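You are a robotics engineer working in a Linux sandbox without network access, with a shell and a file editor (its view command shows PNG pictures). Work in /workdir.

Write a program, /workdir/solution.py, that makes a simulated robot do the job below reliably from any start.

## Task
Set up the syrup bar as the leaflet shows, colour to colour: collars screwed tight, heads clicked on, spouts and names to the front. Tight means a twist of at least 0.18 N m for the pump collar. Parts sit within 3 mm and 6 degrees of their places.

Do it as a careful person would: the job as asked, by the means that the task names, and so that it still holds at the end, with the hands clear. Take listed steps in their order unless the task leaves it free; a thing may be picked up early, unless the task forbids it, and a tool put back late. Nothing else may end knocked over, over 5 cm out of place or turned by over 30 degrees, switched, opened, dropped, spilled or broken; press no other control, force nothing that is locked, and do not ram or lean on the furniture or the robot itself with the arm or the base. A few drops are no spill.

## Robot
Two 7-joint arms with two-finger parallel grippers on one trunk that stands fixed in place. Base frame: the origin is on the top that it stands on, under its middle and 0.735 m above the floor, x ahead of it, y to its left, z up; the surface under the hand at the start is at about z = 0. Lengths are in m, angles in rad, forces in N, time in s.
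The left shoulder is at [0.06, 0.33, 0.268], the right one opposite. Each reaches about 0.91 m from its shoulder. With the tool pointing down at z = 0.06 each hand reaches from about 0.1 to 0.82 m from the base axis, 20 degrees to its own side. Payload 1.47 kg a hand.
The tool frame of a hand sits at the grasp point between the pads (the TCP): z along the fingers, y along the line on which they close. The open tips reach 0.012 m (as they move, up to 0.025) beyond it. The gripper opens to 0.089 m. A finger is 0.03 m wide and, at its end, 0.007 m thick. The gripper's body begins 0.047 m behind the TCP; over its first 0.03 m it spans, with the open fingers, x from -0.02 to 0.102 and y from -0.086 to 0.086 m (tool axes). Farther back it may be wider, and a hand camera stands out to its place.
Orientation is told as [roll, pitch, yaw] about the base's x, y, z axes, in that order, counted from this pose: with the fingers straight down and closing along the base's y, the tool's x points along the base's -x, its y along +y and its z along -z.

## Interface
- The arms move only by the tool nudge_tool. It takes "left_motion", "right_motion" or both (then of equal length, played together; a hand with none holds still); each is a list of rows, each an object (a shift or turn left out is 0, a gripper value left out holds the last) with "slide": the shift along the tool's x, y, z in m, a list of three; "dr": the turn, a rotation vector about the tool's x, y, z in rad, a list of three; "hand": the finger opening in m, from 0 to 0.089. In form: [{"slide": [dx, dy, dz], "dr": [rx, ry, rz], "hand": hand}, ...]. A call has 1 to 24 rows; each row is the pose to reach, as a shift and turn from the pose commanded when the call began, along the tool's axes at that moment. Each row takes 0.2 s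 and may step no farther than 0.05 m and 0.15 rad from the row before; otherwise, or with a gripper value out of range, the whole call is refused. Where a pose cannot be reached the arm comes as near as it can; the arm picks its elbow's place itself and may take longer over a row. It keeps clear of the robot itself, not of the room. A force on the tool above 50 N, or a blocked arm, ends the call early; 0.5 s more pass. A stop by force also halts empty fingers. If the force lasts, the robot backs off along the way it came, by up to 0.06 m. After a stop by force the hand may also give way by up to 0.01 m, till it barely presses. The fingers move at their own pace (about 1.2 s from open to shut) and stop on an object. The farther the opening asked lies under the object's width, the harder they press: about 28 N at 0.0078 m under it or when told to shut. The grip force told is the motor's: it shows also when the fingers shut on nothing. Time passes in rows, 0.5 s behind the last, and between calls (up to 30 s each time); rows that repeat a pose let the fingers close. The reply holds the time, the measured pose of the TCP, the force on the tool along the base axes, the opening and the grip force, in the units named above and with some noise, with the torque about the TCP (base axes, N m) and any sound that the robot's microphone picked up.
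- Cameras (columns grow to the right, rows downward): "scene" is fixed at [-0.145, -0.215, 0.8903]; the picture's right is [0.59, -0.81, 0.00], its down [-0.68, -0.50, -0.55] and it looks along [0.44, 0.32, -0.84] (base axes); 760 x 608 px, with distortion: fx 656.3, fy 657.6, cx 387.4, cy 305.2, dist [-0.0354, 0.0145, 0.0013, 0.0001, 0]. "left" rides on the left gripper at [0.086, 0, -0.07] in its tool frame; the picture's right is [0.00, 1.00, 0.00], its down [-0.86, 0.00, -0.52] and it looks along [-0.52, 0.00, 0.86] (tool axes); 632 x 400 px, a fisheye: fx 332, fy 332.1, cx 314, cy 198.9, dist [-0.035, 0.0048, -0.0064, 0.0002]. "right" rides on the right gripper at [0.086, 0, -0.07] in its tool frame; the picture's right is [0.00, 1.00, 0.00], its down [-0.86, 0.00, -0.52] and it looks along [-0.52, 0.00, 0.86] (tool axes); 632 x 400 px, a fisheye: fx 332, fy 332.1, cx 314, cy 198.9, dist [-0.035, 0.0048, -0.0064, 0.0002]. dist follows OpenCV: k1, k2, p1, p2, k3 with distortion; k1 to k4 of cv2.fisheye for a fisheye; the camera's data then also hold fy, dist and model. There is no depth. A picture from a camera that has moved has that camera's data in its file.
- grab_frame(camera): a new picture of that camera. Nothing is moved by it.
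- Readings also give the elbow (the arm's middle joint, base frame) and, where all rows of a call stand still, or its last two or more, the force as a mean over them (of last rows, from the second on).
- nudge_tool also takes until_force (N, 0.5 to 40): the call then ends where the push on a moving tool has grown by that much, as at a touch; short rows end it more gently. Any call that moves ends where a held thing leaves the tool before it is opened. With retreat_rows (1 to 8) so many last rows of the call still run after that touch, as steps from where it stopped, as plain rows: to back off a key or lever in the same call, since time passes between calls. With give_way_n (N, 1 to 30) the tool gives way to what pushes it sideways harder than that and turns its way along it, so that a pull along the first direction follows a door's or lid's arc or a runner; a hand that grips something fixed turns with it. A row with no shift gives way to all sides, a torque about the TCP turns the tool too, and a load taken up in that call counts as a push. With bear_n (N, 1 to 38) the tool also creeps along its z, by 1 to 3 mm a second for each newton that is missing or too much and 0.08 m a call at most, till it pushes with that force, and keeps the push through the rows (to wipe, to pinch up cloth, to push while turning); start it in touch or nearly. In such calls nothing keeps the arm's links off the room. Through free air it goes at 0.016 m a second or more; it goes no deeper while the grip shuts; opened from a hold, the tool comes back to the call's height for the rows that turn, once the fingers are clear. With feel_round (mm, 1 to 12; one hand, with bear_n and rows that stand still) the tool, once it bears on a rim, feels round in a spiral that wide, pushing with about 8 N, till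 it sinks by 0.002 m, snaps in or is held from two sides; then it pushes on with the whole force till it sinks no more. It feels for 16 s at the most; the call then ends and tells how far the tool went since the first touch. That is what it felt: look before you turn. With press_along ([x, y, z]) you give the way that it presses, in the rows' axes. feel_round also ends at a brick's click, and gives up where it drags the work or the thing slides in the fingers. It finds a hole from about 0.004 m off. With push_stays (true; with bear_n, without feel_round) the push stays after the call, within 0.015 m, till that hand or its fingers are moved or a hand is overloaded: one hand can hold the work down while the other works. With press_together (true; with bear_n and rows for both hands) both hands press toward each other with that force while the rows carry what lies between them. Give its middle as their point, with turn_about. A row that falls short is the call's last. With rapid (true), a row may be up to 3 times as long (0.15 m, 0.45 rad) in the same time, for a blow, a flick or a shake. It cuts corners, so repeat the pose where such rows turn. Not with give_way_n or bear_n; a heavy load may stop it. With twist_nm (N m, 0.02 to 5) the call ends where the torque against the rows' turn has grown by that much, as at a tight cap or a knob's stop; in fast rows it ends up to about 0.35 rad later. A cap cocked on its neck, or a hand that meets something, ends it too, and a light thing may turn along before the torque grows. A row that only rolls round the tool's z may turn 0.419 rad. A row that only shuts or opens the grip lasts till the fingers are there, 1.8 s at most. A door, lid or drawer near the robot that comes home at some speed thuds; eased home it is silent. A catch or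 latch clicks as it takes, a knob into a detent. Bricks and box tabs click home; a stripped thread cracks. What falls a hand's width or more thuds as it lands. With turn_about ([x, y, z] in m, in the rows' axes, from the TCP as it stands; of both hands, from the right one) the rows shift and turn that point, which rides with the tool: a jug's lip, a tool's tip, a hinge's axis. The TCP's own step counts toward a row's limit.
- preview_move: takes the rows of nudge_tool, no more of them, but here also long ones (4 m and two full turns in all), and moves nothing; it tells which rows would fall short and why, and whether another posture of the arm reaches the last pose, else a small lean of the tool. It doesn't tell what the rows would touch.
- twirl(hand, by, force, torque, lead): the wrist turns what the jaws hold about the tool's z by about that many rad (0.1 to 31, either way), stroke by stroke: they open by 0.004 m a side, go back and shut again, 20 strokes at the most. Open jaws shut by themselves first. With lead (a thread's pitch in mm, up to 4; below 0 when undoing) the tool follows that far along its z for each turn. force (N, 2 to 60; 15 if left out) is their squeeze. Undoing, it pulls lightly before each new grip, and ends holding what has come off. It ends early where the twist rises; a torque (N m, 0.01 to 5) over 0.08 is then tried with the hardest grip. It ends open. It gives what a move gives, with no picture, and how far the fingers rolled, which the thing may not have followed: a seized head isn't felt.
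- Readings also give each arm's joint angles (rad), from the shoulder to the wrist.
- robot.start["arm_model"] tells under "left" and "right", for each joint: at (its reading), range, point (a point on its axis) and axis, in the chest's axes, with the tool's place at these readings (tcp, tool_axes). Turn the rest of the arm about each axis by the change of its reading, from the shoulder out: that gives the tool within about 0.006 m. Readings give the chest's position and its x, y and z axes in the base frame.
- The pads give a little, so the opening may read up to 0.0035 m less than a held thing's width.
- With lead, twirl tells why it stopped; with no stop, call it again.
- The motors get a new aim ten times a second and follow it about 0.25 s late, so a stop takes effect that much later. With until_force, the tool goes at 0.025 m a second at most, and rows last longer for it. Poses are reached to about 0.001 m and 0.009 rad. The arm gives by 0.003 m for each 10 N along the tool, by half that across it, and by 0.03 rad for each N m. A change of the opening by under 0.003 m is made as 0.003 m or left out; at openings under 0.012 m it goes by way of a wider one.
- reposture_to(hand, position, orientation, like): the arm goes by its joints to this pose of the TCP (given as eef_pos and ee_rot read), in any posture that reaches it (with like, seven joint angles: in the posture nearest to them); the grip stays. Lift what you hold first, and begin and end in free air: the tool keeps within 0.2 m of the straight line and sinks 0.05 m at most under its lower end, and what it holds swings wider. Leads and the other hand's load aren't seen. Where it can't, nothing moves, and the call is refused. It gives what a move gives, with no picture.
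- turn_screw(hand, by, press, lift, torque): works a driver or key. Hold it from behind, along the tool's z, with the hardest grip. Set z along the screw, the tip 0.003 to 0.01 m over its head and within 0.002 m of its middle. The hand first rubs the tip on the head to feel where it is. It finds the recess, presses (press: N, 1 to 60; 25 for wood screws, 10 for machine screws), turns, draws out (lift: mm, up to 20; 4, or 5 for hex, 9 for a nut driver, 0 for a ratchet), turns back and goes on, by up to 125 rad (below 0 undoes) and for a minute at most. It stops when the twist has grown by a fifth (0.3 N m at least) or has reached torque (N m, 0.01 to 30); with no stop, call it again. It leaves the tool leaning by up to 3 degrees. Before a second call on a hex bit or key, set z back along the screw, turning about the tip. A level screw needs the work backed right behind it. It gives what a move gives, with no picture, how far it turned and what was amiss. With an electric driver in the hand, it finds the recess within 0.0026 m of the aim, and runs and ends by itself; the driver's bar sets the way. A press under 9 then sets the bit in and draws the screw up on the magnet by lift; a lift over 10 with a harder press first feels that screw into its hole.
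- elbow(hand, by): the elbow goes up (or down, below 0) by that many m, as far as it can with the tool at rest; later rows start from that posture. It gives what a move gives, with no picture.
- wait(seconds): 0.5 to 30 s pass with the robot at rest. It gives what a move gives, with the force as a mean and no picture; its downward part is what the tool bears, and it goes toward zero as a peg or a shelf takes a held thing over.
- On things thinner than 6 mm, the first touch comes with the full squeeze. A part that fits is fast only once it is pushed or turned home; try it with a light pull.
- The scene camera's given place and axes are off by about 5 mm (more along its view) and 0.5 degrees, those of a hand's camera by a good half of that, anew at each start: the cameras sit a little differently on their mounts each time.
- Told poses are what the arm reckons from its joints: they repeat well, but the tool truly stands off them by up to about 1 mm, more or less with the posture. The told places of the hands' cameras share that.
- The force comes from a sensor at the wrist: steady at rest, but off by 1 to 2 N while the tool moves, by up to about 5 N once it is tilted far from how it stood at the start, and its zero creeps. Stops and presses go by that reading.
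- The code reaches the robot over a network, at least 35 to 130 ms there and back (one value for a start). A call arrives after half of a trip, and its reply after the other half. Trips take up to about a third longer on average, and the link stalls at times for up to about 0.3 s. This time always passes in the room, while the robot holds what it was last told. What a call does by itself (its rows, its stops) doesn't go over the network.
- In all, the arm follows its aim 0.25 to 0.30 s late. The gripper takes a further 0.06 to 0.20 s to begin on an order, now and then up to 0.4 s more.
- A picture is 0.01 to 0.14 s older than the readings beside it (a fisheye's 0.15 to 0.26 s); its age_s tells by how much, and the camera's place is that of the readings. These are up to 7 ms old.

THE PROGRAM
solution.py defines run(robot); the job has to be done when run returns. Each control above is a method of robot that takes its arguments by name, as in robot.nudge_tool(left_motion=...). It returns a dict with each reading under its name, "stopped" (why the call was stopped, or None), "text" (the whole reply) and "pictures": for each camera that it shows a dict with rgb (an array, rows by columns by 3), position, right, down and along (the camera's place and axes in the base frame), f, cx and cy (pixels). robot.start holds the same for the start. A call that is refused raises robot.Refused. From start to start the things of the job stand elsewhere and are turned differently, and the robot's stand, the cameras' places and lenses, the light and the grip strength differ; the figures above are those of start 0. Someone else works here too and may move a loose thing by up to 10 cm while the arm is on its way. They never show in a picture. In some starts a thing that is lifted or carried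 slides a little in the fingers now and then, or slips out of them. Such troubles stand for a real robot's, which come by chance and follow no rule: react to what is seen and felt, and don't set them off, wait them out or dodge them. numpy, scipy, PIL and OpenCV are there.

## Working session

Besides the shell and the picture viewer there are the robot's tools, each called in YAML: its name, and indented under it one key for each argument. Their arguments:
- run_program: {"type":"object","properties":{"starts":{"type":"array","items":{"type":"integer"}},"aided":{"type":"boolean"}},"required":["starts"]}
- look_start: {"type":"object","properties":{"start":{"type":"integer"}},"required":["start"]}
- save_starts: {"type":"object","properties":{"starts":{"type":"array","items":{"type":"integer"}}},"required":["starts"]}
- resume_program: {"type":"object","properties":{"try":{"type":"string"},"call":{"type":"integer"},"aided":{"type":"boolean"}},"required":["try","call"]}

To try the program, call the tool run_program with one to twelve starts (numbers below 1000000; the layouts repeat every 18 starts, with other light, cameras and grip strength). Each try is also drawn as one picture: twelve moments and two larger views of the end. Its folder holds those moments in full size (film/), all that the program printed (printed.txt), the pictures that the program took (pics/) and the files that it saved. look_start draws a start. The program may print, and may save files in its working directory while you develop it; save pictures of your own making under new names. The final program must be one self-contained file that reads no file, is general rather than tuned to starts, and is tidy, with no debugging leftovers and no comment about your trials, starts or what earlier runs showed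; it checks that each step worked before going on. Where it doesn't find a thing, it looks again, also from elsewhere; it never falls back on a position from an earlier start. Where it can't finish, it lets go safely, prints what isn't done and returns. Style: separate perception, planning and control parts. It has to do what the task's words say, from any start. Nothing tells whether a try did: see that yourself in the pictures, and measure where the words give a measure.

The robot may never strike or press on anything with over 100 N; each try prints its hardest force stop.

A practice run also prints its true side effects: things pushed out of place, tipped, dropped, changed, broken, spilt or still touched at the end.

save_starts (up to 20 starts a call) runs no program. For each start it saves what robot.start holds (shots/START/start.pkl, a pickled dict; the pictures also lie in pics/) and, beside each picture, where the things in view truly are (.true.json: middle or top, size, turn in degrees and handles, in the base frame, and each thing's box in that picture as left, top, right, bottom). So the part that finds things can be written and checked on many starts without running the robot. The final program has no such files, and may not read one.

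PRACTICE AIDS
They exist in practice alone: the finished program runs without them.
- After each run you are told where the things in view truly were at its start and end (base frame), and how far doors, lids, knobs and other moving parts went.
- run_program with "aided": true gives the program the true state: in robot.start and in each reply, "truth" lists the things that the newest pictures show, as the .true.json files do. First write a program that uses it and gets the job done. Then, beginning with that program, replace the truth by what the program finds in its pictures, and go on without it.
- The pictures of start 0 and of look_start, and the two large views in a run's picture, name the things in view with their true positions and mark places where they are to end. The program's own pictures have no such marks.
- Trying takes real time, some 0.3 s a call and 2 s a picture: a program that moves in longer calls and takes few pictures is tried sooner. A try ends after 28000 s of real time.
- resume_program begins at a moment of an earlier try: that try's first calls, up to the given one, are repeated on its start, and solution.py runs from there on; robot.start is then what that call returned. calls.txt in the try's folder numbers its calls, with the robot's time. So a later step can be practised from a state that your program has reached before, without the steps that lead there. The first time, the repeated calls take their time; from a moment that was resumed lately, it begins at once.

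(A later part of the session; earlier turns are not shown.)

```bash
cd /workdir; cat src/a_geometry.py src/b_shapes.py src/c_arm.py
```

```text
"""Sets up the syrup bar: bottles, pumps, collars, heads and name cards go into the caddy."""
import contextlib
import functools
import itertools
from typing import NamedTuple

import cv2
import numpy as np
from scipy.spatial.distance import cdist
from scipy.spatial.transform import Rotation

# ======================================================================================
# Geometry: poses are 4 x 4 matrices, things are sets of rounded prisms
# ======================================================================================

UP = np.array([0.0, 0.0, 1.0])
TOOL_DOWN = np.diag([-1.0, 1.0, -1.0])


def pose_of(position=(0, 0, 0), turn=(0, 0, 0)):
    """A pose from a position and either a rotation vector or a rotation matrix."""
    pose = np.eye(4)
    pose[:3, :3] = turn if np.ndim(turn) == 2 else cv2.Rodrigues(np.array(turn, float))[0]
    pose[:3, 3] = position
    return pose


def flat_pose(x, y, yaw, z=0.0):
    return pose_of((x, y, z), (0, 0, yaw))


def shifted(pose, shift):
    return pose_of(shift) @ pose


def raised(pose, height):
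    return shifted(pose, height * UP)


def inverse(pose):
    return pose_of(-pose[:3, 3] @ pose[:3, :3], pose[:3, :3].T)


def carry(pose, points):
    return np.asarray(points, float) @ pose[:3, :3].T + pose[:3, 3]


def turn_of(pose):
    return Rotation.from_matrix(pose[..., :3, :3]).as_rotvec()


def yaw_of(pose):
    return np.arctan2(pose[1, 0], pose[0, 0])


def levelled(pose, z=0.0):
    return flat_pose(*pose[:2, 3], yaw_of(pose), z)


def tilt_of(pose):
    return np.arccos(np.clip(pose[2, 2], -1, 1))


def wrap(angle, period=2 * np.pi):
    return (angle + period / 2) % period - period / 2


def length(vectors):
    return np.linalg.norm(vectors, axis=-1)


def unit(vectors):
    return vectors / (length(vectors)[..., None] + 1e-12)


def apart(a, b):
    return length(a[:3, 3] - b[:3, 3])


def level_axes(tool):
    """Axes with z up, y along the tool's closing line and x towards its camera."""
    across = unit(-tool[:3, 1] * [1, 1, 0])
    return np.column_stack([np.cross(across, UP), across, UP])


def turn_about(point, turn):
    return pose_of(point, turn) @ pose_of(np.negative(point))


class Solid:
    """A prism with rounded corners along the z of its frame. Painted ones are looked for."""

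    def __init__(self, paint, size, frame, corner=0.0, bevel=(0.0, 0.0), least_points=8):
        self.paint, self.frame, self.corner = paint, frame, corner
        self.least_points = least_points        # round its outline in a picture
        self.half = np.array(size) / 2
        arcs = np.linspace(0, np.pi / 2, 8 if corner else 1)
        angles = np.concatenate([arcs + k * np.pi / 2 for k in range(4)])
        signs = np.repeat([[1, 1], [-1, 1], [-1, -1], [1, -1]], len(arcs), axis=0)
        ring = (signs * (self.half[:2] - corner)
                + corner * np.column_stack([np.cos(angles), np.sin(angles)]))
        layers = [np.column_stack([ring * (1 - edge * (1 - np.cos(a)) / self.half[:2]),
                                   np.full(len(ring), end * (self.half[2] - edge * (1 - np.sin(a))))])
                  for end, edge in zip((-1, 1), bevel)
                  for a in np.linspace(0, np.pi / 2, 4 if edge else 1)]
        self.corners = carry(frame, np.vstack(layers))


def block(paint, width, depth, bottom, top, at=(0, 0), **rounding):
    return Solid(paint, (width, depth, top - bottom), pose_of((*at, (bottom + top) / 2)), **rounding)


def disc(paint, diameter, bottom, top, at=(0, 0), **rounding):
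    return block(paint, diameter, diameter, bottom, top, at, corner=diameter / 2, **rounding)


def rod(paint, diameter, start, end, **rounding):
    start, end = np.array(start, float), np.array(end, float)
    turn = Rotation.align_vectors([unit(end - start)], [UP])[0].as_matrix()
    return Solid(paint, (diameter, diameter, length(end - start)), pose_of((start + end) / 2, turn),
                 corner=diameter / 2, **rounding)


class Obstacles:
    """Many solids in the base frame, packed for distance and line-of-sight queries."""

    SIDES = np.array([[np.cos(a), np.sin(a), 0] for a in np.arange(8) * np.pi / 8] + [UP])

    def __init__(self, placed):
        """placed: pairs of a solid and the pose of its thing."""
        frames = np.array([pose @ solid.frame for solid, pose in placed]).reshape(-1, 4, 4)
        self.solids = [solid for solid, _ in placed]
        self.middle, self.axes = frames[:, :3, 3], frames[:, :3, :3]
        self.half = np.array([solid.half for solid in self.solids]).reshape(-1, 3)
        self.corner = np.array([solid.corner for solid in self.solids])

    def distance(self, points):
        """Signed distance from each of the points to the nearest solid."""
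        flat = points.reshape(-1, 3)
        nearest = np.full(len(flat), 1.0)
        for middle, axes, half, corner in zip(self.middle, self.axes, self.half, self.corner):
            offset = flat - middle
            near = np.flatnonzero(np.einsum('ij,ij->i', offset, offset) < (length(half) + 0.11) ** 2)
            over = np.abs(offset[near] @ axes) - half + [corner, corner, 0]
            side = length(np.maximum(over[:, :2], 0)) + np.minimum(over[:, :2].max(1), 0) - corner
            both = np.column_stack([side, over[:, 2]])
            gap = length(np.maximum(both, 0)) + np.minimum(both.max(1), 0)
            nearest[near] = np.minimum(nearest[near], gap)
        return nearest.reshape(points.shape[:-1])

    def entries(self, eye, points):
        """For each line of sight and solid: where it enters (1 is at the point), or inf."""
        rays = points - eye
        entry = np.full((len(points), len(self.solids)), np.inf)
        offset = self.middle - eye
        along = unit(rays) @ offset.T
        ray, k = np.nonzero(length(offset) ** 2 - np.maximum(along, 0) ** 2 < length(self.half) ** 2)
        rounded = self.corner[k, None] * (np.abs(self.SIDES[:, :2]).sum(1) - length(self.SIDES[:, :2]))
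        reach = self.half[k] @ np.abs(self.SIDES).T - rounded
        start = np.einsum('ni,nij->nj', -offset[k], self.axes[k]) @ self.SIDES.T
        pace = np.einsum('ni,nij->nj', rays[ray], self.axes[k]) @ self.SIDES.T + 1e-12
        near, far = (-reach - start) / pace, (reach - start) / pace
        first, last = np.minimum(near, far).max(1), np.maximum(near, far).min(1)
        hit = (first < last) & (last > 0)
        entry[ray[hit], k[hit]] = first[hit]
        return entry


# ======================================================================================
# The things of the job. Each frame has z up and the thing's front towards -y.
# ======================================================================================

COLOURS = ('yellow', 'red', 'green')
PLACES = (-0.08, 0.0, 0.08)          # along the caddy, left to right as seen from its front
POCKET, POCKET_Y, POCKET_FLOOR = 0.052, 0.0175, 0.014
SLOT_Y, SLOT_FLOOR = -0.0385, 0.024
CADDY_TOP, HEAD_TOP = 0.04, 0.0238
SEAT_HEIGHTS = {'bottle': POCKET_FLOOR, 'pump': 0.136, 'collar': 0.123, 'head': 0.167, 'card': SLOT_FLOOR}
KINDS = tuple(SEAT_HEIGHTS)          # in the leaflet's order
BENEATH = {'bottle': (), 'pump': ('bottle',), 'collar': ('pump', 'bottle'), 'head': ('pump', 'collar', 'bottle'),
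           'card': ()}
PITCH = {'pump': 0.062, 'card': 0.08}     # in the rack and in the holder
RACK_TOP = 0.12
HOLDER_FLOOR, HOLDER_TOP = 0.005, 0.015
LEAFLET_SIZE, LEAFLET_LEAN = (0.42, 0.302), 0.525


def shape_of(kind, paint):
    """The solids of a kind of thing. Parts have their origin where they bear on their seat."""
    if kind == 'bottle':
        return [block(paint, 0.0494, 0.0494, 0, 0.1, corner=0.0055, bevel=(0.002, 0.0095)),
                disc(paint, 0.028, 0.099, 0.122)]
    if kind == 'pump':
        return [disc(paint, 0.0258, 0, 0.003), disc(paint, 0.0145, 0.003, 0.0185, bevel=(0, 0.002)),
                disc('white', 0.008, 0.018, 0.0436), disc(paint, 0.0164, -0.029, 0, bevel=(0.001, 0)),
                disc('white', 0.0055, -0.108, -0.029)]
    if kind == 'held pump':     # the stem is in the fingers' shadow, and the tube's end tells how it hangs
        flange, neck, stem, body, tube = shape_of('pump', paint)
        stem.paint = 'any'
        return [flange, neck, stem, body, tube, disc('white', 0.0055, -0.1081, -0.105, least_points=30)]
    if kind == 'collar':
        return [disc('black', 0.037, 0, 0.018, bevel=(0.001, 0.001))]
    if kind == 'head':
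        return [disc(paint, 0.021, 0, 0.021), disc(paint, 0.026, 0.02, HEAD_TOP, bevel=(0.001, 0.002)),
                rod(paint, 0.0066, (0, -0.009, 0.018), (0, -0.04, 0.017)),
                rod(paint, 0.0064, (0, -0.0388, 0.0175), (0, -0.0417, 0.01))]
    if kind == 'card':
        return [block(paint, 0.0518, 0.003, 0, 0.046)]
    if kind == 'caddy':
        def wall(left, right, front, back, corner=0.0):
            return block('walnut', right - left, back - front, POCKET_FLOOR, CADDY_TOP,
                         ((left + right) / 2, (front + back) / 2), corner=corner, bevel=(0, 0.001))
        front, back = POCKET_Y - POCKET / 2, POCKET_Y + POCKET / 2
        return [*[block('white', POCKET + 0.004, POCKET + 0.004, 0.013, POCKET_FLOOR, (x, POCKET_Y)) for x in PLACES],
                block(None, 0.256, 0.114, 0, 0.008, corner=0.011),
                block('walnut', 0.256, 0.114, 0.008, POCKET_FLOOR - 0.0002, corner=0.011),
                wall(-0.118, 0.118, -0.057, front), wall(-0.118, 0.118, back, 0.057),
                wall(-0.128, -0.08 - POCKET / 2, -0.057, 0.057, 0.011),
                wall(0.08 + POCKET / 2, 0.128, -0.057, 0.057, 0.011),
                wall(POCKET / 2 - 0.08, -POCKET / 2, -0.02, 0.05), wall(POCKET / 2, 0.08 - POCKET / 2, -0.02, 0.05),
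                *[block('shade', 0.055, 0.006, CADDY_TOP, CADDY_TOP + 0.0002, (x, SLOT_Y)) for x in PLACES]]
    if kind == 'slot':          # its mouth, from the seat of its card; the short ends count as much as the sides
        rim = CADDY_TOP - SLOT_FLOOR
        ends = [block('shade', 0.0002, 0.005, rim, rim + 0.0002, (x, 0), least_points=60) for x in (-0.0281, 0.0281)]
        return [block('shade', 0.0564, 0.006, rim, rim + 0.0002), *ends]
    if kind == 'fingertips':
        return [block('shade', width, thick, back, tip, (0, sign * y)) for sign in (-1, 1)
                for width, thick, y, back, tip in ((0.0276, 0.002, 0.0453, -0.012, 0.0096),
                                                   (0.029, 0.006, 0.0493, -0.004, 0.0107))]
    if kind == 'rack':
        return [block(None, 0.176, 0.044, 0.112, RACK_TOP - 0.0002), block(None, 0.176, 0.068, 0, 0.004),
                *[block(None, 0.008, 0.044, 0, 0.112, (x, 0)) for x in (-0.084, 0.084)]]
    if kind == 'holder':
        return [block(None, 0.232, 0.038, 0, HOLDER_TOP)]
    if kind == 'leaflet':
        width, height = LEAFLET_SIZE
        sheet = pose_of(turn=(-LEAFLET_LEAN, 0, 0)) @ pose_of((0, 0.002, height / 2))
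        return [Solid('white', (width, 0.004, height), sheet), block(None, width, 0.2, 0, 0.02, (0, 0.12))]
    if kind == 'wall':
        return [block(None, 4.0, 1.0, 0, 2.0, (0, 0.5))]
    return []


class Mark(NamedTuple):
    """A patch with a pattern, which tells apart poses that have the same outline."""
    points: list        # rows of points across the pattern
    normal: tuple
    plain: float        # along the rows, the brightness of a face without the mark varies by less
    flips: list


MARKS = {
    # the name
    'card': Mark([[(x, -0.0015, z) for x in np.linspace(-0.02, 0.02, 21)] for z in np.linspace(0.031, 0.04, 4)],
                 (0, -1, 0), 0.1, [turn_about(0.023 * UP, np.pi * axis) for axis in np.eye(3)]),
    # the wide mouth
    'collar': Mark([[(r * np.cos(a), r * np.sin(a), 0) for r in (0.0115, 0.016)] for a in np.arange(24) * np.pi / 12],
                   (0, 0, -1), 0.27, [turn_about(0.009 * UP, (np.pi, 0, 0))]),
}


class Thing:
    """Something in the room and where it is believed to be."""

    def __init__(self, kind, colour=None, pose=None, held=False):
        self.kind, self.colour, self.pose = kind, colour, pose
        self.solids = shape_of('held pump' if held and kind == 'pump' else kind, colour)
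        self.corners = np.array([corner for solid in self.solids for corner in solid.corners])

    def __str__(self):
        return f'{self.colour} {self.kind}' if self.colour else self.kind

    def placed(self):
        return [] if self.pose is None else [(solid, self.pose) for solid in self.solids]


def names(things):
    return ', '.join(map(str, things))


def obstacles_of(things):
    return Obstacles([placed for thing in things for placed in thing.placed()])


def seat_of(kind, colour, caddy):
    """Where a part of this kind and colour belongs, for a pose of the caddy."""
    return caddy @ pose_of((PLACES[COLOURS.index(colour)], SLOT_Y if kind == 'card' else POCKET_Y, SEAT_HEIGHTS[kind]))


def is_at_seat(thing, caddy):
    return (thing.kind in SEAT_HEIGHTS and thing.pose is not None
            and apart(thing.pose, seat_of(thing.kind, thing.colour, caddy)) < 0.012)


# ======================================================================================
# The robot's body: kinematics, and balls that cover it
# ======================================================================================

SIDES = ('left', 'right')
MIRROR = {'left': -1, 'right': 1}
SHOULDER = {'left': np.array([0.06, 0.33, 0.268]), 'right': np.array([0.06, -0.33, 0.268])}
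LINK_STEPS = np.array([[0, 0, 0], [0, 0, 0], [0, 0, 0.293], [0.0525, 0, 0], [-0.0775, 0, 0.3425],
                       [0, 0, 0], [-0.076, 0, 0.097], [0, 0, 0.1498]])
JOINT_RANGE = np.array([[-3.054, -2.02, -3.054, -0.05, -3.054, -1.658, -3.054],
                        [3.054, 2.06, 3.054, 3.159, 3.054, 3.107, 3.054]])
JOINT_SPARE = np.array([[0.2, 0.05, 0.2, 0.65, 0.2, 0.1, 0.2], [0.2, 0.05, 0.2, 0.03, 0.2, 0.1, 0.2]])
TOOL = 8
WIDE_OPEN = 0.089
CAMERA_AXIS = np.array([-0.52, 0, 0.86])     # in the tool's frame

# link, x, y, z, radius
LINK_BALLS = np.array([
    (0, 0, 0, -.245, .06), (0, 0, 0, -.19, .055), (0, 0, 0, -.14, .052),
    (1, 0, 0, -.09, .05), (1, 0, 0, -.04, .05), (1, 0, 0, 0, .052), (1, 0, .035, 0, .052),
    (2, 0, .08, 0, .056), (2, 0, .08, .06, .048), (2, 0, .06, .115, .052), (2, 0, 0, .125, .052),
    (2, 0, 0, .17, .05),
    (3, 0, 0, -.07, .05), (3, .005, 0, -.02, .05), (3, .0525, .005, 0, .05), (3, .0525, -.04, 0, .048),
    (4, 0, -.085, 0, .052), (4, -.03, -.085, .045, .045), (4, -.06, -.075, .085, .048),
    (4, -.0775, 0, .1, .05), (4, -.0775, -.03, .09, .05), (4, -.0775, 0, .16, .048),
    (5, 0, 0, -.14, .046), (5, 0, -.04, -.11, .03), (5, 0, -.075, -.075, .028), (5, 0, -.075, 0, .04),
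    (5, 0, -.075, -.04, .03),
    (6, 0, -.025, 0, .042), (6, 0, .015, 0, .046), (6, -.076, 0, -.015, .046), (6, -.076, 0, .035, .044),
    (6, -.076, 0, .075, .042),
    (8, 0, 0, -.066, .023), (8, 0, 0, -.098, .031), (8, 0, .048, -.165, .012), (8, .055, 0, -.108, .012),
    *[(8, x, sign * y, z, radius) for sign in (-1, 1)
      for x, y, z, radius in ((0, .03, -.066, .023), (0, .022, -.098, .031), (0, .008, -.135, .04),
                              (-.043, .01, -.091, .016), (-.043, .01, -.108, .016), (.091, .006, -.083, .021))]])
MAST_BALLS = np.array([(0, 0, .025, .052), (.04, 0, .075, .035), (-.05, 0, .075, .035), (-.125, .01, .8, .075)]
                      + [(-.16 * t, 0, .09 + .63 * t, .028) for t in np.linspace(0, 1, 16)])
FEET = np.array([(0, 0, 0, 0.06)] + [(*SHOULDER[side][:2], 0, 0.07) for side in SIDES])


def joint_turn(axis, angles):
    """Rotation matrices about y (axis 1) or z (axis 2)."""
    a, b = (2, 0) if axis == 1 else (0, 1)
    turn = np.zeros(np.shape(angles) + (3, 3))
    turn[..., axis, axis] = 1
    turn[..., a, a] = turn[..., b, b] = np.cos(angles)
    turn[..., b, a] = np.sin(angles)
    turn[..., a, b] = -turn[..., b, a]
    return turn


def link_frames(side, joints):
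    """Origins and axes of the base, the seven links and the tool, for any array of postures."""
    joints = np.asarray(joints, float)
    origins = [np.broadcast_to(SHOULDER[side], joints.shape[:-1] + (3,))]
    axes = [np.broadcast_to(np.eye(3), joints.shape[:-1] + (3, 3))]
    for i in range(7):
        origins.append(origins[-1] + axes[-1] @ LINK_STEPS[i])
        axes.append(axes[-1] @ (joint_turn(1, joints[..., i]) if i % 2
                                else joint_turn(2, MIRROR[side] * joints[..., i])))
    origins.append(origins[-1] + axes[-1] @ LINK_STEPS[7])
    axes.append(axes[-1] * [-1, -1, 1])
    return np.stack(origins, -2), np.stack(axes, -3)


def tool_at(side, joints):
    origins, axes = link_frames(side, joints)
    return pose_of(origins[TOOL], axes[TOOL])


def postures_for(side, tools):
    """Joint angles for tool poses, with the elbow up and in the arm's plane, and which of them are valid."""
    tools = np.asarray(tools)
    wrist = tools[:, :3, 3] - (LINK_STEPS[6, 2] + LINK_STEPS[7, 2]) * tools[:, :3, 2] - SHOULDER[side]
    heading, out, high = np.arctan2(wrist[:, 1], wrist[:, 0]), length(wrist[:, :2]) + LINK_STEPS[6, 0], wrist[:, 2]
    upper, fore = LINK_STEPS[2] + LINK_STEPS[3], LINK_STEPS[4]
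    span = np.hypot(out, high)

    def lean(link, other, sign):
        cosine = (link @ link + span ** 2 - other @ other) / (2 * length(link) * span)
        return np.arctan2(out, high) + sign * np.arccos(np.clip(cosine, -1, 0.999)) - np.arctan2(link[0], link[2])

    shoulder, elbow, zero = lean(upper, fore, -1), lean(fore, upper, 1), 0 * span
    roll = heading - np.arctan2(tools[:, 0, 1], -tools[:, 1, 1])
    joints = np.column_stack([MIRROR[side] * heading, shoulder, zero, elbow - shoulder, zero, np.pi - elbow,
                              MIRROR[side] * roll])
    for _ in range(12):
        origins, axes = link_frames(side, joints)
        miss = np.hstack([tools[:, :3, 3] - origins[:, TOOL],
                          turn_of(tools[:, :3, :3] @ axes[:, TOOL].transpose(0, 2, 1))])
        hinges = np.stack([axes[:, i + 1, :, 1] if i % 2 else MIRROR[side] * axes[:, i + 1, :, 2] * (i != 2)
                           for i in range(7)], 1)
        effect = np.dstack([np.cross(hinges, origins[:, TOOL:] - origins[:, 1:TOOL]), hinges])
        damped = effect.transpose(0, 2, 1) @ effect + 1e-5 * np.eye(6)
        step = (effect @ np.linalg.solve(damped, miss[..., None]))[..., 0]
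        joints += step / np.maximum(1, np.abs(step).max(1, keepdims=True) / 0.4)
    joints[:, 6] = wrap(joints[:, 6])
    return joints, in_range(joints) & (length(miss) < 1e-3)


def in_range(joints):
    return np.all((joints > JOINT_RANGE[0] + JOINT_SPARE[0]) & (joints < JOINT_RANGE[1] - JOINT_SPARE[1]), axis=1)


def fingertip(gap):
    """How far the fingers reach beyond the tool's origin."""
    return np.interp(gap, [0, 0.037, 0.052, 0.07, WIDE_OPEN], [0.025, 0.0245, 0.0225, 0.0185, 0.012])


def finger_solids(gap):
    """The fingers and their knuckles in the tool's frame."""
    tip = fingertip(gap)
    return [block('finger', width, thick, tip - back, tip - front, (0, sign * (gap / 2 + inset + thick / 2)))
            for sign in (-1, 1)
            for width, inset, thick, back, front in ((0.03, 0, 0.008, 0.045, 0), (0.02, 0.002, 0.013, 0.06, 0.022),
                                                     (0.024, 0.002, 0.032, 0.09, 0.052))]


def arm_balls(side, joints, extra=()):
    """Middles and radii of the balls that cover an arm, and of extra ones that ride on its tool."""
    balls = np.vstack([LINK_BALLS, *[(TOOL, *ball) for ball in extra]])
    balls[balls[:, 0] < TOOL, 2] *= MIRROR[side]
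    origins, axes = link_frames(side, joints)
    links = balls[:, 0].astype(int)
    return origins[..., links, :] + (axes[..., links, :, :] @ balls[:, 1:4, None])[..., 0], balls[:, 4]


def body_solids(postures, gaps, camera):
    """The robot as solids with their poses, as far as it can hide things from a camera."""
    placed = [(disc(None, 2 * r, -r, r), pose_of(at)) for *at, r in MAST_BALLS]
    for side in SIDES:
        middles, radii = arm_balls(side, postures[side])
        placed += [(disc(None, 2 * r, -r, r), pose_of(at)) for at, r, link in zip(middles, radii, LINK_BALLS[:, 0])
                   if side != camera or link < 6]
        placed += [(solid, tool_at(side, postures[side])) for solid in finger_solids(gaps[side])]
    return placed
```

```bash
cd /workdir; cat src/f_planning.py
```

```text
# ======================================================================================
# Planning: grasps, clearances and paths
# ======================================================================================

class Grip(NamedTuple):
    pinch: tuple        # in the part's frame
    pad: tuple          # the same point in the tool's frame
    floor: float        # the fingertips stay above this height of the part
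    width: float
    opening: float
    squeeze: float      # the opening asked for to hold it
    yaws: tuple         # of the tool about the pinch
    leans: tuple        # of the tool about the closing line, best first; below 0 lowers the camera
    fits: tuple         # the yaws at which the part fits its seat
    entry: float = 0.0  # height above its seat at which it may first touch
    force: float = 0.0  # with which it is set on its seat
    proud: float = 0.0  # how far above its seat it rests until it is fastened
    spare: float = 0.0  # how much higher still it may be let go
    end: tuple = (0, 0, 0)      # turns all this about the pinch, to take another end than the top


ROUND = tuple(np.arange(12) * np.pi / 6)
SQUARE = ROUND[::3]
ACROSS = (np.pi / 2, -np.pi / 2)
ABOUT_ACROSS = tuple(np.outer((1, 0.8, 1.2), ACROSS).flat)
UPRIGHT = (0, -0.25, 0.25, -0.45)
GRIPS = {
    'bottle': Grip((0, 0, 0.078), (0, 0, 0.009), 0.05, 0.0495, 0.076, 0.0, SQUARE, UPRIGHT + (0.45, -0.65, 0.65),
                   SQUARE, entry=0.026, force=6, spare=0.012),
    'pump': Grip((0, 0, 0.011), (0, 0, 0.019), 0.0045, 0.0147, 0.035, 0.0, ROUND, UPRIGHT,
                 ROUND, entry=0.108, force=5, spare=0.012),
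    'collar': Grip((0, 0, 0.009), (0, 0, 0.017), 0.002, 0.037, 0.056, 0.0, ROUND, UPRIGHT,
                   ROUND, entry=0.057, force=4, proud=0.006, spare=0.006),
    'head': Grip((0, 0, 0.021), (0, 0, 0.007), 0.003, 0.0255, 0.045, 0.0, ABOUT_ACROSS, UPRIGHT,
                 (0,), entry=0.013, force=4, proud=0.006, spare=0.0025),
    'card': Grip((0, 0, 0.038), (-0.006, 0, 0.0155), 0.02, 0.052, 0.064, 0.048, ACROSS[:1],
                 (-0.55, -0.47, -0.65, -0.4, -0.8), (0,), entry=0.016, force=4, spare=0.008),
    'caddy': Grip((0, -0.0328, 0.025), (0, 0, 0.017), 0.018, 0.0485, 0.066, 0.0, (0, np.pi), UPRIGHT[:3], (0,)),
    'rack': Grip((0, 0, 0.116), (0, 0, 0.006), 0.09, 0.044, 0.066, 0.0, (0, np.pi), UPRIGHT, (0,)),
}


def end_grip(kind, middle, cover, depth, end=(0, np.pi, 0), **changes):
    """A grip from any side that leaves the other end of a part free for the other hand.

    The fingers cover the part from its end to this far beyond the middle, and their tips pass its axis by the depth.
    """
    leans = (0, *np.outer((1, 0.9, 1.1, 0.8, 1.2, 0.7, 1.3, 0.55, 0.2), ACROSS).flat)
    return GRIPS[kind]._replace(pinch=(0, 0, middle), floor=middle - cover, leans=leans, fits=(), end=end, **changes,
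                                pad=(0, 0, fingertip(changes.get('width', GRIPS[kind].width)) - depth))


# The grips by which a fallen part goes from the table, and from hand to hand, to its seat.
RESCUES = {
    'bottle': (GRIPS['bottle'], end_grip('bottle', 0.06, -0.005, 0.014)),
    'pump': (GRIPS['pump']._replace(yaws=SQUARE), end_grip('pump', 0, -0.003, 0.006, width=0.0164, yaws=SQUARE)),
    'collar': (GRIPS['collar']._replace(yaws=SQUARE), end_grip('collar', 0.009, 0.007, 0.007)),
    'head': (GRIPS['head']._replace(floor=0.013),
             end_grip('head', 0.01, 0, 0.006, width=0.021, opening=0.034, yaws=SQUARE + (0.23, -0.23, 2.91, -2.91))),
    'card': (GRIPS['card'], *[end_grip('card', 0.023, cover, 0.002, (0, turn, 0), yaws=ACROSS, width=width,
                                       opening=width + 0.009, squeeze=width - 0.004)
                              for cover in (-0.006, 0.012) for turn, width in zip(SQUARE, (0.052, 0.046) * 2)]),
}
# Further grips that only serve to get a part out of a corner: the bottle's neck, the pump's stem and its tube.
HAULS = {
    'bottle': (end_grip('bottle', 0.112, 0.01, 0.008, (0, 0, 0), width=0.028, opening=0.045),),
    'pump': (end_grip('pump', 0.036, 0.012, 0.004, (0, 0, 0), width=0.008, opening=0.022, yaws=SQUARE),
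             end_grip('pump', -0.05, 0.015, 0.003, width=0.0055, opening=0.02, yaws=SQUARE)),
}
OVER_ALL = 0.215        # nothing on the table but the leaflet is this high
ROOMY = 0.015           # more clearance than this earns nothing
SWEEP = np.array([0.5, 0.5, 0.3, 0.3, 0.2, 0.2, 0.08])      # about how far a radian of each joint moves the hand
DETOURS = np.random.default_rng(0).normal(size=(80, 7)) * [0.4, 0.4, 0, 0.5, 0.2, 0.4, 1.0]


def tool_down(x, y, z, yaw, lean=0.0):
    return flat_pose(x, y, yaw, z) @ pose_of(turn=TOOL_DOWN) @ pose_of(turn=(0, lean, 0))


def lowest_fingertip(tool, gap):
    corners = [(x, y * (gap / 2 + 0.007), fingertip(gap)) for x in (-0.015, 0.015) for y in (-1, 1)]
    return carry(tool, corners)[:, 2].min()


def grasps_of(grip):
    """Tool poses in a part's frame, each with a price for being less handy."""
    for yaw, (rank, lean) in itertools.product(grip.yaws, enumerate(grip.leans)):
        tool = tool_down(*grip.pinch, yaw, lean) @ inverse(pose_of(grip.pad))
        tool = raised(tool, max(grip.floor - lowest_fingertip(tool, grip.width), 0))
        yield turn_about(grip.pinch, grip.end) @ tool, 0.25 * rank


def gripped(kind, grip, seen, grasp):
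    """The pose in the tool's frame of a part that was seen there, once the pads have centred and squared it."""
    in_hand = pose_of(seen[:3, 3], grasp[:3, :3].T) if kind == 'bottle' else seen
    return shifted(in_hand, carry(seen, grip.pinch) * [1, 0, 1] - carry(in_hand, grip.pinch))


def upright_lean(in_hand):
    """The lean of the tool at which a held part is upright."""
    return np.arctan2(in_hand[0, 2], -in_hand[2, 2])


def finger_balls(gap):
    """Balls in the tool's frame that cover the fingers."""
    rows = (((-0.011, 0, 0.011), 0.004, 0.0045, 0.0045), ((-0.011, 0.011), 0.004, 0.014, 0.005),
            ((-0.007, 0.007), 0.008, 0.028, 0.009), ((-0.007, 0.007), 0.008, 0.043, 0.009),
            ((0,), 0.019, 0.064, 0.017), ((0,), 0.022, 0.085, 0.02))
    return [(x, sign * (gap / 2 + out), fingertip(gap) - back, radius)
            for sign in (-1, 1) for xs, out, back, radius in rows for x in xs]


def load_balls(thing, in_hand):
    """Balls in the tool's frame that cover a held part."""
    balls = []
    for solid in thing.solids:
        radius = length(solid.half[:2]) if solid.corner < solid.half[0] else solid.half[0]
        balls += [(*carry(in_hand @ solid.frame, (0, 0, z)), radius)
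                  for z in np.linspace(-1, 1, 5) * max(solid.half[2] - radius / 2, 0)]
    return balls


def headroom(tool, balls):
    """How far the tool has to rise for the balls that ride on it to pass over everything."""
    balls = np.vstack([LINK_BALLS[LINK_BALLS[:, 0] == TOOL, 1:], balls])
    return OVER_ALL - (carry(tool, balls[:, :3])[:, 2] - balls[:, 3]).min()


def column(tool, balls):
    """Tool poses on the way straight up from this one to where it can travel."""
    rise = max(headroom(tool, balls), 0.04)
    return [raised(tool, share * rise) for share in (0, 0.08, 0.2, 0.4, 0.7, 1)]


def other(side):
    return SIDES[1 - SIDES.index(side)]


def high_posture(side, heading, radius, height, roll=0.0):
    """A posture with the tool pointing down; the heading counts outward from straight ahead."""
    heading = -MIRROR[side] * heading
    x, y = SHOULDER[side][:2] + radius * np.array([np.cos(heading), np.sin(heading)])
    return postures_for(side, [tool_down(x, y, height, heading + np.pi - MIRROR[side] * roll)])[0][0]


PARKS = {side: [high_posture(side, heading, *fold) for heading in (0.8, 1.3, 0.3, 1.8, 2.3, 2.8, -0.2)
                for fold in ((0.3, 0.42), (0.42, 0.42), (0.3, 0.42, 1.5), (0.2, 0.42, 1.5), (0.42, 0.55))]
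         for side in SIDES}


def gaps_between(middles, radii, balls):
    """For balls at an array of places, the gap to the nearest of a list of fixed balls."""
    return (cdist(middles.reshape(-1, 3), balls[:, :3]) - balls[:, 3]).min(1).reshape(middles.shape[:-1]) - radii


def body_room(gap):
    """What a gap between parts of the robot is worth: the robot itself keeps them 1 to 3 cm apart."""
    return 0.6 * (gap - 0.014)


class Space:
    """The room that one arm has among the things, the mast and the other arm."""

    def __init__(self, side, things, riding, idle=None, idle_riding=tuple(finger_balls(WIDE_OPEN))):
        """riding: balls of the fingers and their load; idle: the other arm's posture, if it is settled."""
        self.side, self.riding = side, riding
        self.obstacles = obstacles_of(things)
        balls = np.column_stack(arm_balls(other(side), np.zeros(7) if idle is None else idle, idle_riding))
        self.bodies = np.vstack([balls[:6] if idle is None else balls, MAST_BALLS])
        self.snags = [thing.pose for thing in things if (thing.kind, thing.colour) == ('snag', side)]
        self.links = np.concatenate([LINK_BALLS[:, 0], np.full(len(riding), TOOL + 1)])

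    def from_bodies(self, postures):
        middles, radii = arm_balls(self.side, postures, self.riding)
        return body_room(gaps_between(middles, radii, self.bodies)[:, self.links >= 2].min(1))

    def clearance(self, postures, floor=0.0):
        """The least gap round the arm at each posture. Down at the table the hand needs less room."""
        middles, radii = arm_balls(self.side, postures, self.riding)
        low, far, fingers = self.links <= 2, self.links >= 5, self.links > TOOL
        things = np.minimum(self.obstacles.distance(middles), middles[..., 2] - floor) - radii
        things -= np.select([self.links < TOOL, self.links == TOOL], [0.01, 0.002], 0.0)
        if not floor:
            things[:, self.links == TOOL] *= 1.6
            things[:, fingers] = 4 * (self.obstacles.distance(middles[:, fingers]) - radii[fingers])
        itself = body_room(length(middles[:, far, None] - middles[:, None, low]) - radii[far, None] - radii[low])
        return np.min([things[:, self.links > 2].min(1), itself.min((1, 2)), self.from_bodies(postures)], axis=0)

    def rate(self, columns):
        """For lists of tool poses: the postures along each and its price, which is inf where it is not clear."""
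        columns = np.asarray(columns)
        joints, valid = postures_for(self.side, columns.reshape(-1, 4, 4))
        joints, valid = joints.reshape(*columns.shape[:2], 7), valid.reshape(columns.shape[:2]).all(1)
        valid &= np.abs(np.diff(joints, axis=1)).max((1, 2), initial=0) < 1.0
        gap = np.full(len(columns), -1.0)
        if valid.any():
            gap[valid] = self.clearance(joints[valid].reshape(-1, 7)).reshape(valid.sum(), -1).min(1)
        price = (2 * (1 - np.minimum(gap / ROOMY, 1)) + 2 * (np.abs(joints[..., 6]).max(1) / 2.85) ** 6
                 + ramp(joints[..., 3].max(1), 2.9, 3.15) + 0.6 * ramp(-joints[..., 3].min(1), -1.9, -0.7)
                 + ramp(np.abs(joints[..., 4]).max(1), 0.8, 2.0)
                 + sum(1.5 * ramp(-np.abs((columns[:, 0] - snag) * [1, 1, 1, 10]).max((1, 2)), -0.8, 0)
                       for snag in self.snags))
        return joints, np.where(gap > 0, price, np.inf)

    def path(self, start, goal):
        """Postures that lead from start to goal high over the table, or None."""
        floor = OVER_ALL - 0.02
        at_ends = self.clearance(np.array([start, goal]), floor).min() - 0.003
        routes = [[goal]]
        for radius, height in ((0.42, 0.42), (0.3, 0.42), (0.2, 0.42), (0.2, 0.32), (0.3, 0.5), (0.16, 0.5),
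                               (0.55, 0.38)):
            bent = high_posture(self.side, 0, radius, height) * [0, 1, 1, 1, 1, 1, 0]
            leave, arrive = (bent + end * [1, 0, 0, 0, 0, 0, 1] for end in (start, goal))
            routes += [[(leave + arrive) / 2, goal], [leave, goal], [arrive, goal], [leave, arrive, goal]]
        detours = (start + goal) / 2 + DETOURS
        routes += [[via, goal] for via in detours[in_range(detours)] if tool_at(self.side, via)[2, 2] < -0.8]
        for needed, route in itertools.product((ROOMY, 0.005), routes):
            legs = list(zip([start] + route, route))
            swept = np.vstack([np.linspace(a, b, 2 + int(np.abs(b - a) @ SWEEP / 0.012)) for a, b in legs])
            if self.clearance(swept, floor).min() >= min(needed, at_ends):
                return [stop for a, b in legs for stop in np.linspace(a, b, 2 + int(np.abs(b - a)[:6].max()))[1:]]
        return None


def parks_for(side, postures, things, riding, idle):
    """Postures of the other arm that leave room for these of this arm, the best first."""
    parks = [idle] + list(itertools.compress(PARKS[other(side)], Space(
        other(side), things, finger_balls(WIDE_OPEN)).clearance(np.array(PARKS[other(side)])) > ROOMY))
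    room = np.minimum([Space(side, [], riding, park).from_bodies(postures).min() for park in parks], 0.03).round(3)
    return [parks[k] for k in np.argsort(-room, kind='stable') if room[k] > 0]


def plan_travel(side, postures, things, riding, now):
    """Paths for the other arm to make way and for this arm to reach the last of the postures, or None."""
    idle = other(side)
    aside = Space(idle, things, finger_balls(WIDE_OPEN), now[side], riding)
    for park in parks_for(side, postures, things, riding, now[idle]):
        away = [] if park is now[idle] else aside.path(now[idle], park)
        there = None if away is None else Space(side, things, riding, park).path(now[side], postures[-1])
        if there:
            return away, there
    return None


def plan_sidestep(side, tool, things, riding, idle, distances):
    """The tool pose, at one of these distances from the given one, from which the way up is clearest."""
    shifts = np.unique([(far * np.cos(a), far * np.sin(a), 0) for far in distances for a in ROUND], axis=0)
    stages = [(share, 0) for share in (0.4, 0.7)] + [(1, up) for up in np.linspace(0, headroom(tool, riding), 16)]
    tools = [shifted(tool, share * shift + up * UP) for shift in shifts for share, up in stages]
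    postures, valid = postures_for(side, tools)
    room = np.where(valid, Space(side, things, riding, idle).clearance(postures), -1).reshape(len(shifts), -1).min(1)
    return shifted(tool, shifts[np.argmax(np.minimum(room, ROOMY) - 0.05 * length(shifts))])


class Reach(NamedTuple):
    price: float
    side: str
    choice: int             # which of the tool poses on offer
    postures: np.ndarray    # from the tool pose up to where the arm travels


def reaches(tools, things, fingers, loads=None, sides=SIDES):
    """The ways to get to any of the tool poses from above, the cheapest first; loads has balls for each pose."""
    columns, found = [column(tool, fingers + load) for tool, load in zip(tools, loads or itertools.repeat([]))], []
    for side in sides:
        postures, prices = Space(side, things, fingers).rate(columns)
        found += [Reach(prices[k], side, k, postures[k]) for k in np.flatnonzero(np.isfinite(prices))]
    return sorted(found, key=lambda reach: reach.price)


def has_room(reach, things, fingers, now):
    return bool(parks_for(reach.side, reach.postures, things, fingers, now[other(reach.side)]))


class Transfer(NamedTuple):
    price: float
    thing: Thing
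    grip: Grip
    grasp: np.ndarray       # the tool's pose in the thing's frame
    pick: Reach
    put: Reach = None


def plan_transfer(thing, goal, things, now):
    """The best grasp with which one arm can both take a thing and set it at the goal, or None."""
    grip = GRIPS[thing.kind]
    things, fingers = [each for each in things if each is not thing], finger_balls(grip.opening)
    grasps, handiness = zip(*grasps_of(grip))
    loads = [load_balls(thing, inverse(grasp)) for grasp in grasps] if thing.kind in SEAT_HEIGHTS else None
    picks, puts = (reaches([pose @ grasp for grasp in grasps], things, fingers, loads) for pose in (thing.pose, goal))
    turned = np.array([[flat_pose(0, 0, fit) @ grasp for fit in grip.fits] for grasp in grasps])
    alike = (np.abs(turned[:, :, None] - np.array(grasps)).max((3, 4)) < 1e-6).any(1)
    pairs = [Transfer(pick.price + put.price + handiness[pick.choice], thing, grip, grasps[pick.choice], pick, put)
             for pick in picks for put in puts if pick.side == put.side and alike[pick.choice, put.choice]]
    return next((pair for pair in sorted(pairs, key=lambda pair: pair.price)
                 if has_room(pair.pick, things, fingers, now) and has_room(pair.put, things, fingers, now)), None)


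def plan_put(part, in_hand, seat, things, side, now):
    """The way to bring a held part to its seat, its choice being one of the yaws that fit; or None."""
    grip = GRIPS[part.kind]
    fingers, loads = finger_balls(grip.opening), [load_balls(part, in_hand)] * len(grip.fits)
    tools = [seat @ flat_pose(0, 0, fit) @ inverse(in_hand) for fit in grip.fits]
    ways = reaches(tools, things, fingers, loads, [side])
    return next((way for way in ways if has_room(way, things, fingers, now)), None)


def plan_press(seat, things, now):
    """The way to press a head on to this seat with shut fingers, or None; and the tool's pose once it is home."""
    tools, fingers = [seat @ tool_down(0, 0, HEAD_TOP + fingertip(0), yaw) for yaw in ROUND], finger_balls(0)
    way = min((way for way in reaches(tools, things, fingers) if has_room(way, things, fingers, now)),
              key=lambda way: way.price + 0.2 * np.abs(way.postures[0] - now[way.side]).max(), default=None)
    return way, way and tools[way.choice]


def with_rolls(postures):
    """The postures, and those through which the wrist may roll from the first."""
    return np.vstack([[[*postures[0][:6], roll] for roll in np.linspace(-3, 3, 21)], postures])


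def can_twirl(side, posture, things, idle):
    space = Space(side, things, finger_balls(GRIPS['collar'].opening), idle)
    return tool_at(side, posture)[2, 2] < -0.999 and space.clearance(with_rolls([posture])).min() > 0.002


def plan_twirl(collar, things, now):
    """An upright grasp of a seated collar, where possible with room for the wrist to roll all round; or None."""
    things, fingers = [each for each in things if each is not collar], finger_balls(GRIPS['collar'].opening)
    grasps = [grasp for grasp, price in grasps_of(GRIPS['collar']) if not price]
    ways = reaches([collar.pose @ grasp for grasp in grasps], things, fingers)
    rolling = [way._replace(postures=with_rolls(way.postures)) for way in ways
               if can_twirl(way.side, way.postures[0], things, None)]
    return next((Transfer(way.price, collar, GRIPS['collar'], grasps[way.choice], way) for way in rolling + ways
                 if has_room(way, things, fingers, now)), None)


def fitting_price(part, caddy, fixtures, now):
    """How awkward a part is to fit as the last of its kind, with the caddy at this pose."""
    fitted = [Thing(kind, colour, seat_of(kind, colour, caddy)) for kind in KINDS[:KINDS.index(part.kind) + 1]
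              for colour in COLOURS if (kind, colour) != (part.kind, part.colour)]
    things = [Thing('caddy', None, caddy), *fitted, *fixtures]
    transfer = plan_transfer(part, seat_of(part.kind, part.colour, caddy), things, now)
    return transfer.price if transfer else np.inf


def slides_of(thing, home, things, distances, angles):
    """Yields the poses round its home to which a thing can be slid without touching anything, each with a price."""
    obstacles = obstacles_of(each for each in things if each is not thing)
    rim = thing.corners.max(0) * list(itertools.product(np.linspace(-1, 1, 21), np.linspace(-1, 1, 9), (0.2, 1)))
    for distance, angle in itertools.product(distances, angles):
        for heading in np.arange(12 if distance else 1) * np.pi / 6:
            goal = shifted(home, distance * np.array([np.cos(heading), np.sin(heading), 0])) @ flat_pose(0, 0, angle)
            swept = np.vstack(np.linspace(carry(thing.pose, rim), carry(goal, rim), 4)[1:])
            gaps = obstacles.distance(swept), gaps_between(swept * [1, 1, 0], 0, FEET), swept[:, 0] - 0.02
            if np.min(gaps) > 0.012:
                yield goal, 10 * distance + abs(angle)


def plan_slide(scene, thing, now, price_at, distances, angles, bearable=2.3):
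    """The transfer and goal of the slide that makes the cards easiest to fit and hems in no other part, or None.

    price_at(part, pose) is how awkward a part is to fit with the slid thing at that pose.
    """
    waiting = [part for part in scene.loose[1:] if part.pose is not None and not scene.is_seated(part)]

    def card_price(pose):
        return max((price_at(part, pose) for part in waiting if part.kind == 'card'), default=0.0)

    def hems_in(pose):
        return any(np.isinf(price_at(part, pose)) for part in waiting if apart(part.pose, pose) < 0.25)

    if thing.pose is None or scene.caddy.pose is None:
        return None
    standing = np.inf if hems_in(thing.pose) else card_price(thing.pose)
    if standing < bearable:
        return None
    slides = slides_of(thing, scene.homes.get(thing, thing.pose), scene.things, distances, angles)
    offers = [(card_price(goal), effort, goal) for goal, effort in slides]
    for price, _, goal in sorted(offers, key=lambda offer: offer[0] + offer[1])[:16]:
        transfer = price < standing - 0.6 and plan_transfer(thing, goal, scene.things, now)
        if transfer and not hems_in(goal):
            return transfer, goal
    return None


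def plan_caddy_slide(scene, now):
    """A small slide of the empty caddy if its card slots are hard to reach, or a wider one if nothing else helps."""
    def price_at(part, pose):
        price = fitting_price(part, pose, scene.fixtures, now)
        if part.kind != 'card' or price < 2:
            return price
        without_rack = [thing for thing in scene.fixtures if thing is not scene.rack]
        return min(price, 0.7 + fitting_price(part, pose, without_rack, now))

    return (plan_slide(scene, scene.caddy, now, price_at, (0, 0.044), (0, -0.23, 0.23, -0.45, 0.45))
            or plan_slide(scene, scene.caddy, now, price_at, (0.044, 0.09, 0.14), (0, -0.45, 0.45, -0.9, 0.9), np.inf))


def plan_rack_slide(scene, now):
    """A slide of the empty rack, if it stands in the way of the hand that brings the cards."""
    def price_at(part, pose):
        fixtures = [Thing('rack', None, pose) if thing is scene.rack else thing for thing in scene.fixtures]
        return fitting_price(part, scene.caddy.pose, fixtures, now)

    return plan_slide(scene, scene.rack, now, price_at, (0.04, 0.08, 0.12, 0.17), (0,))


def plan_rack_return(scene, now):
    rack, home = scene.rack, scene.homes.get(scene.rack)
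    transfer = home is not None and apart(rack.pose, home) > 0.02 and plan_transfer(rack, home, scene.things, now)
    return transfer and (transfer, home)
```

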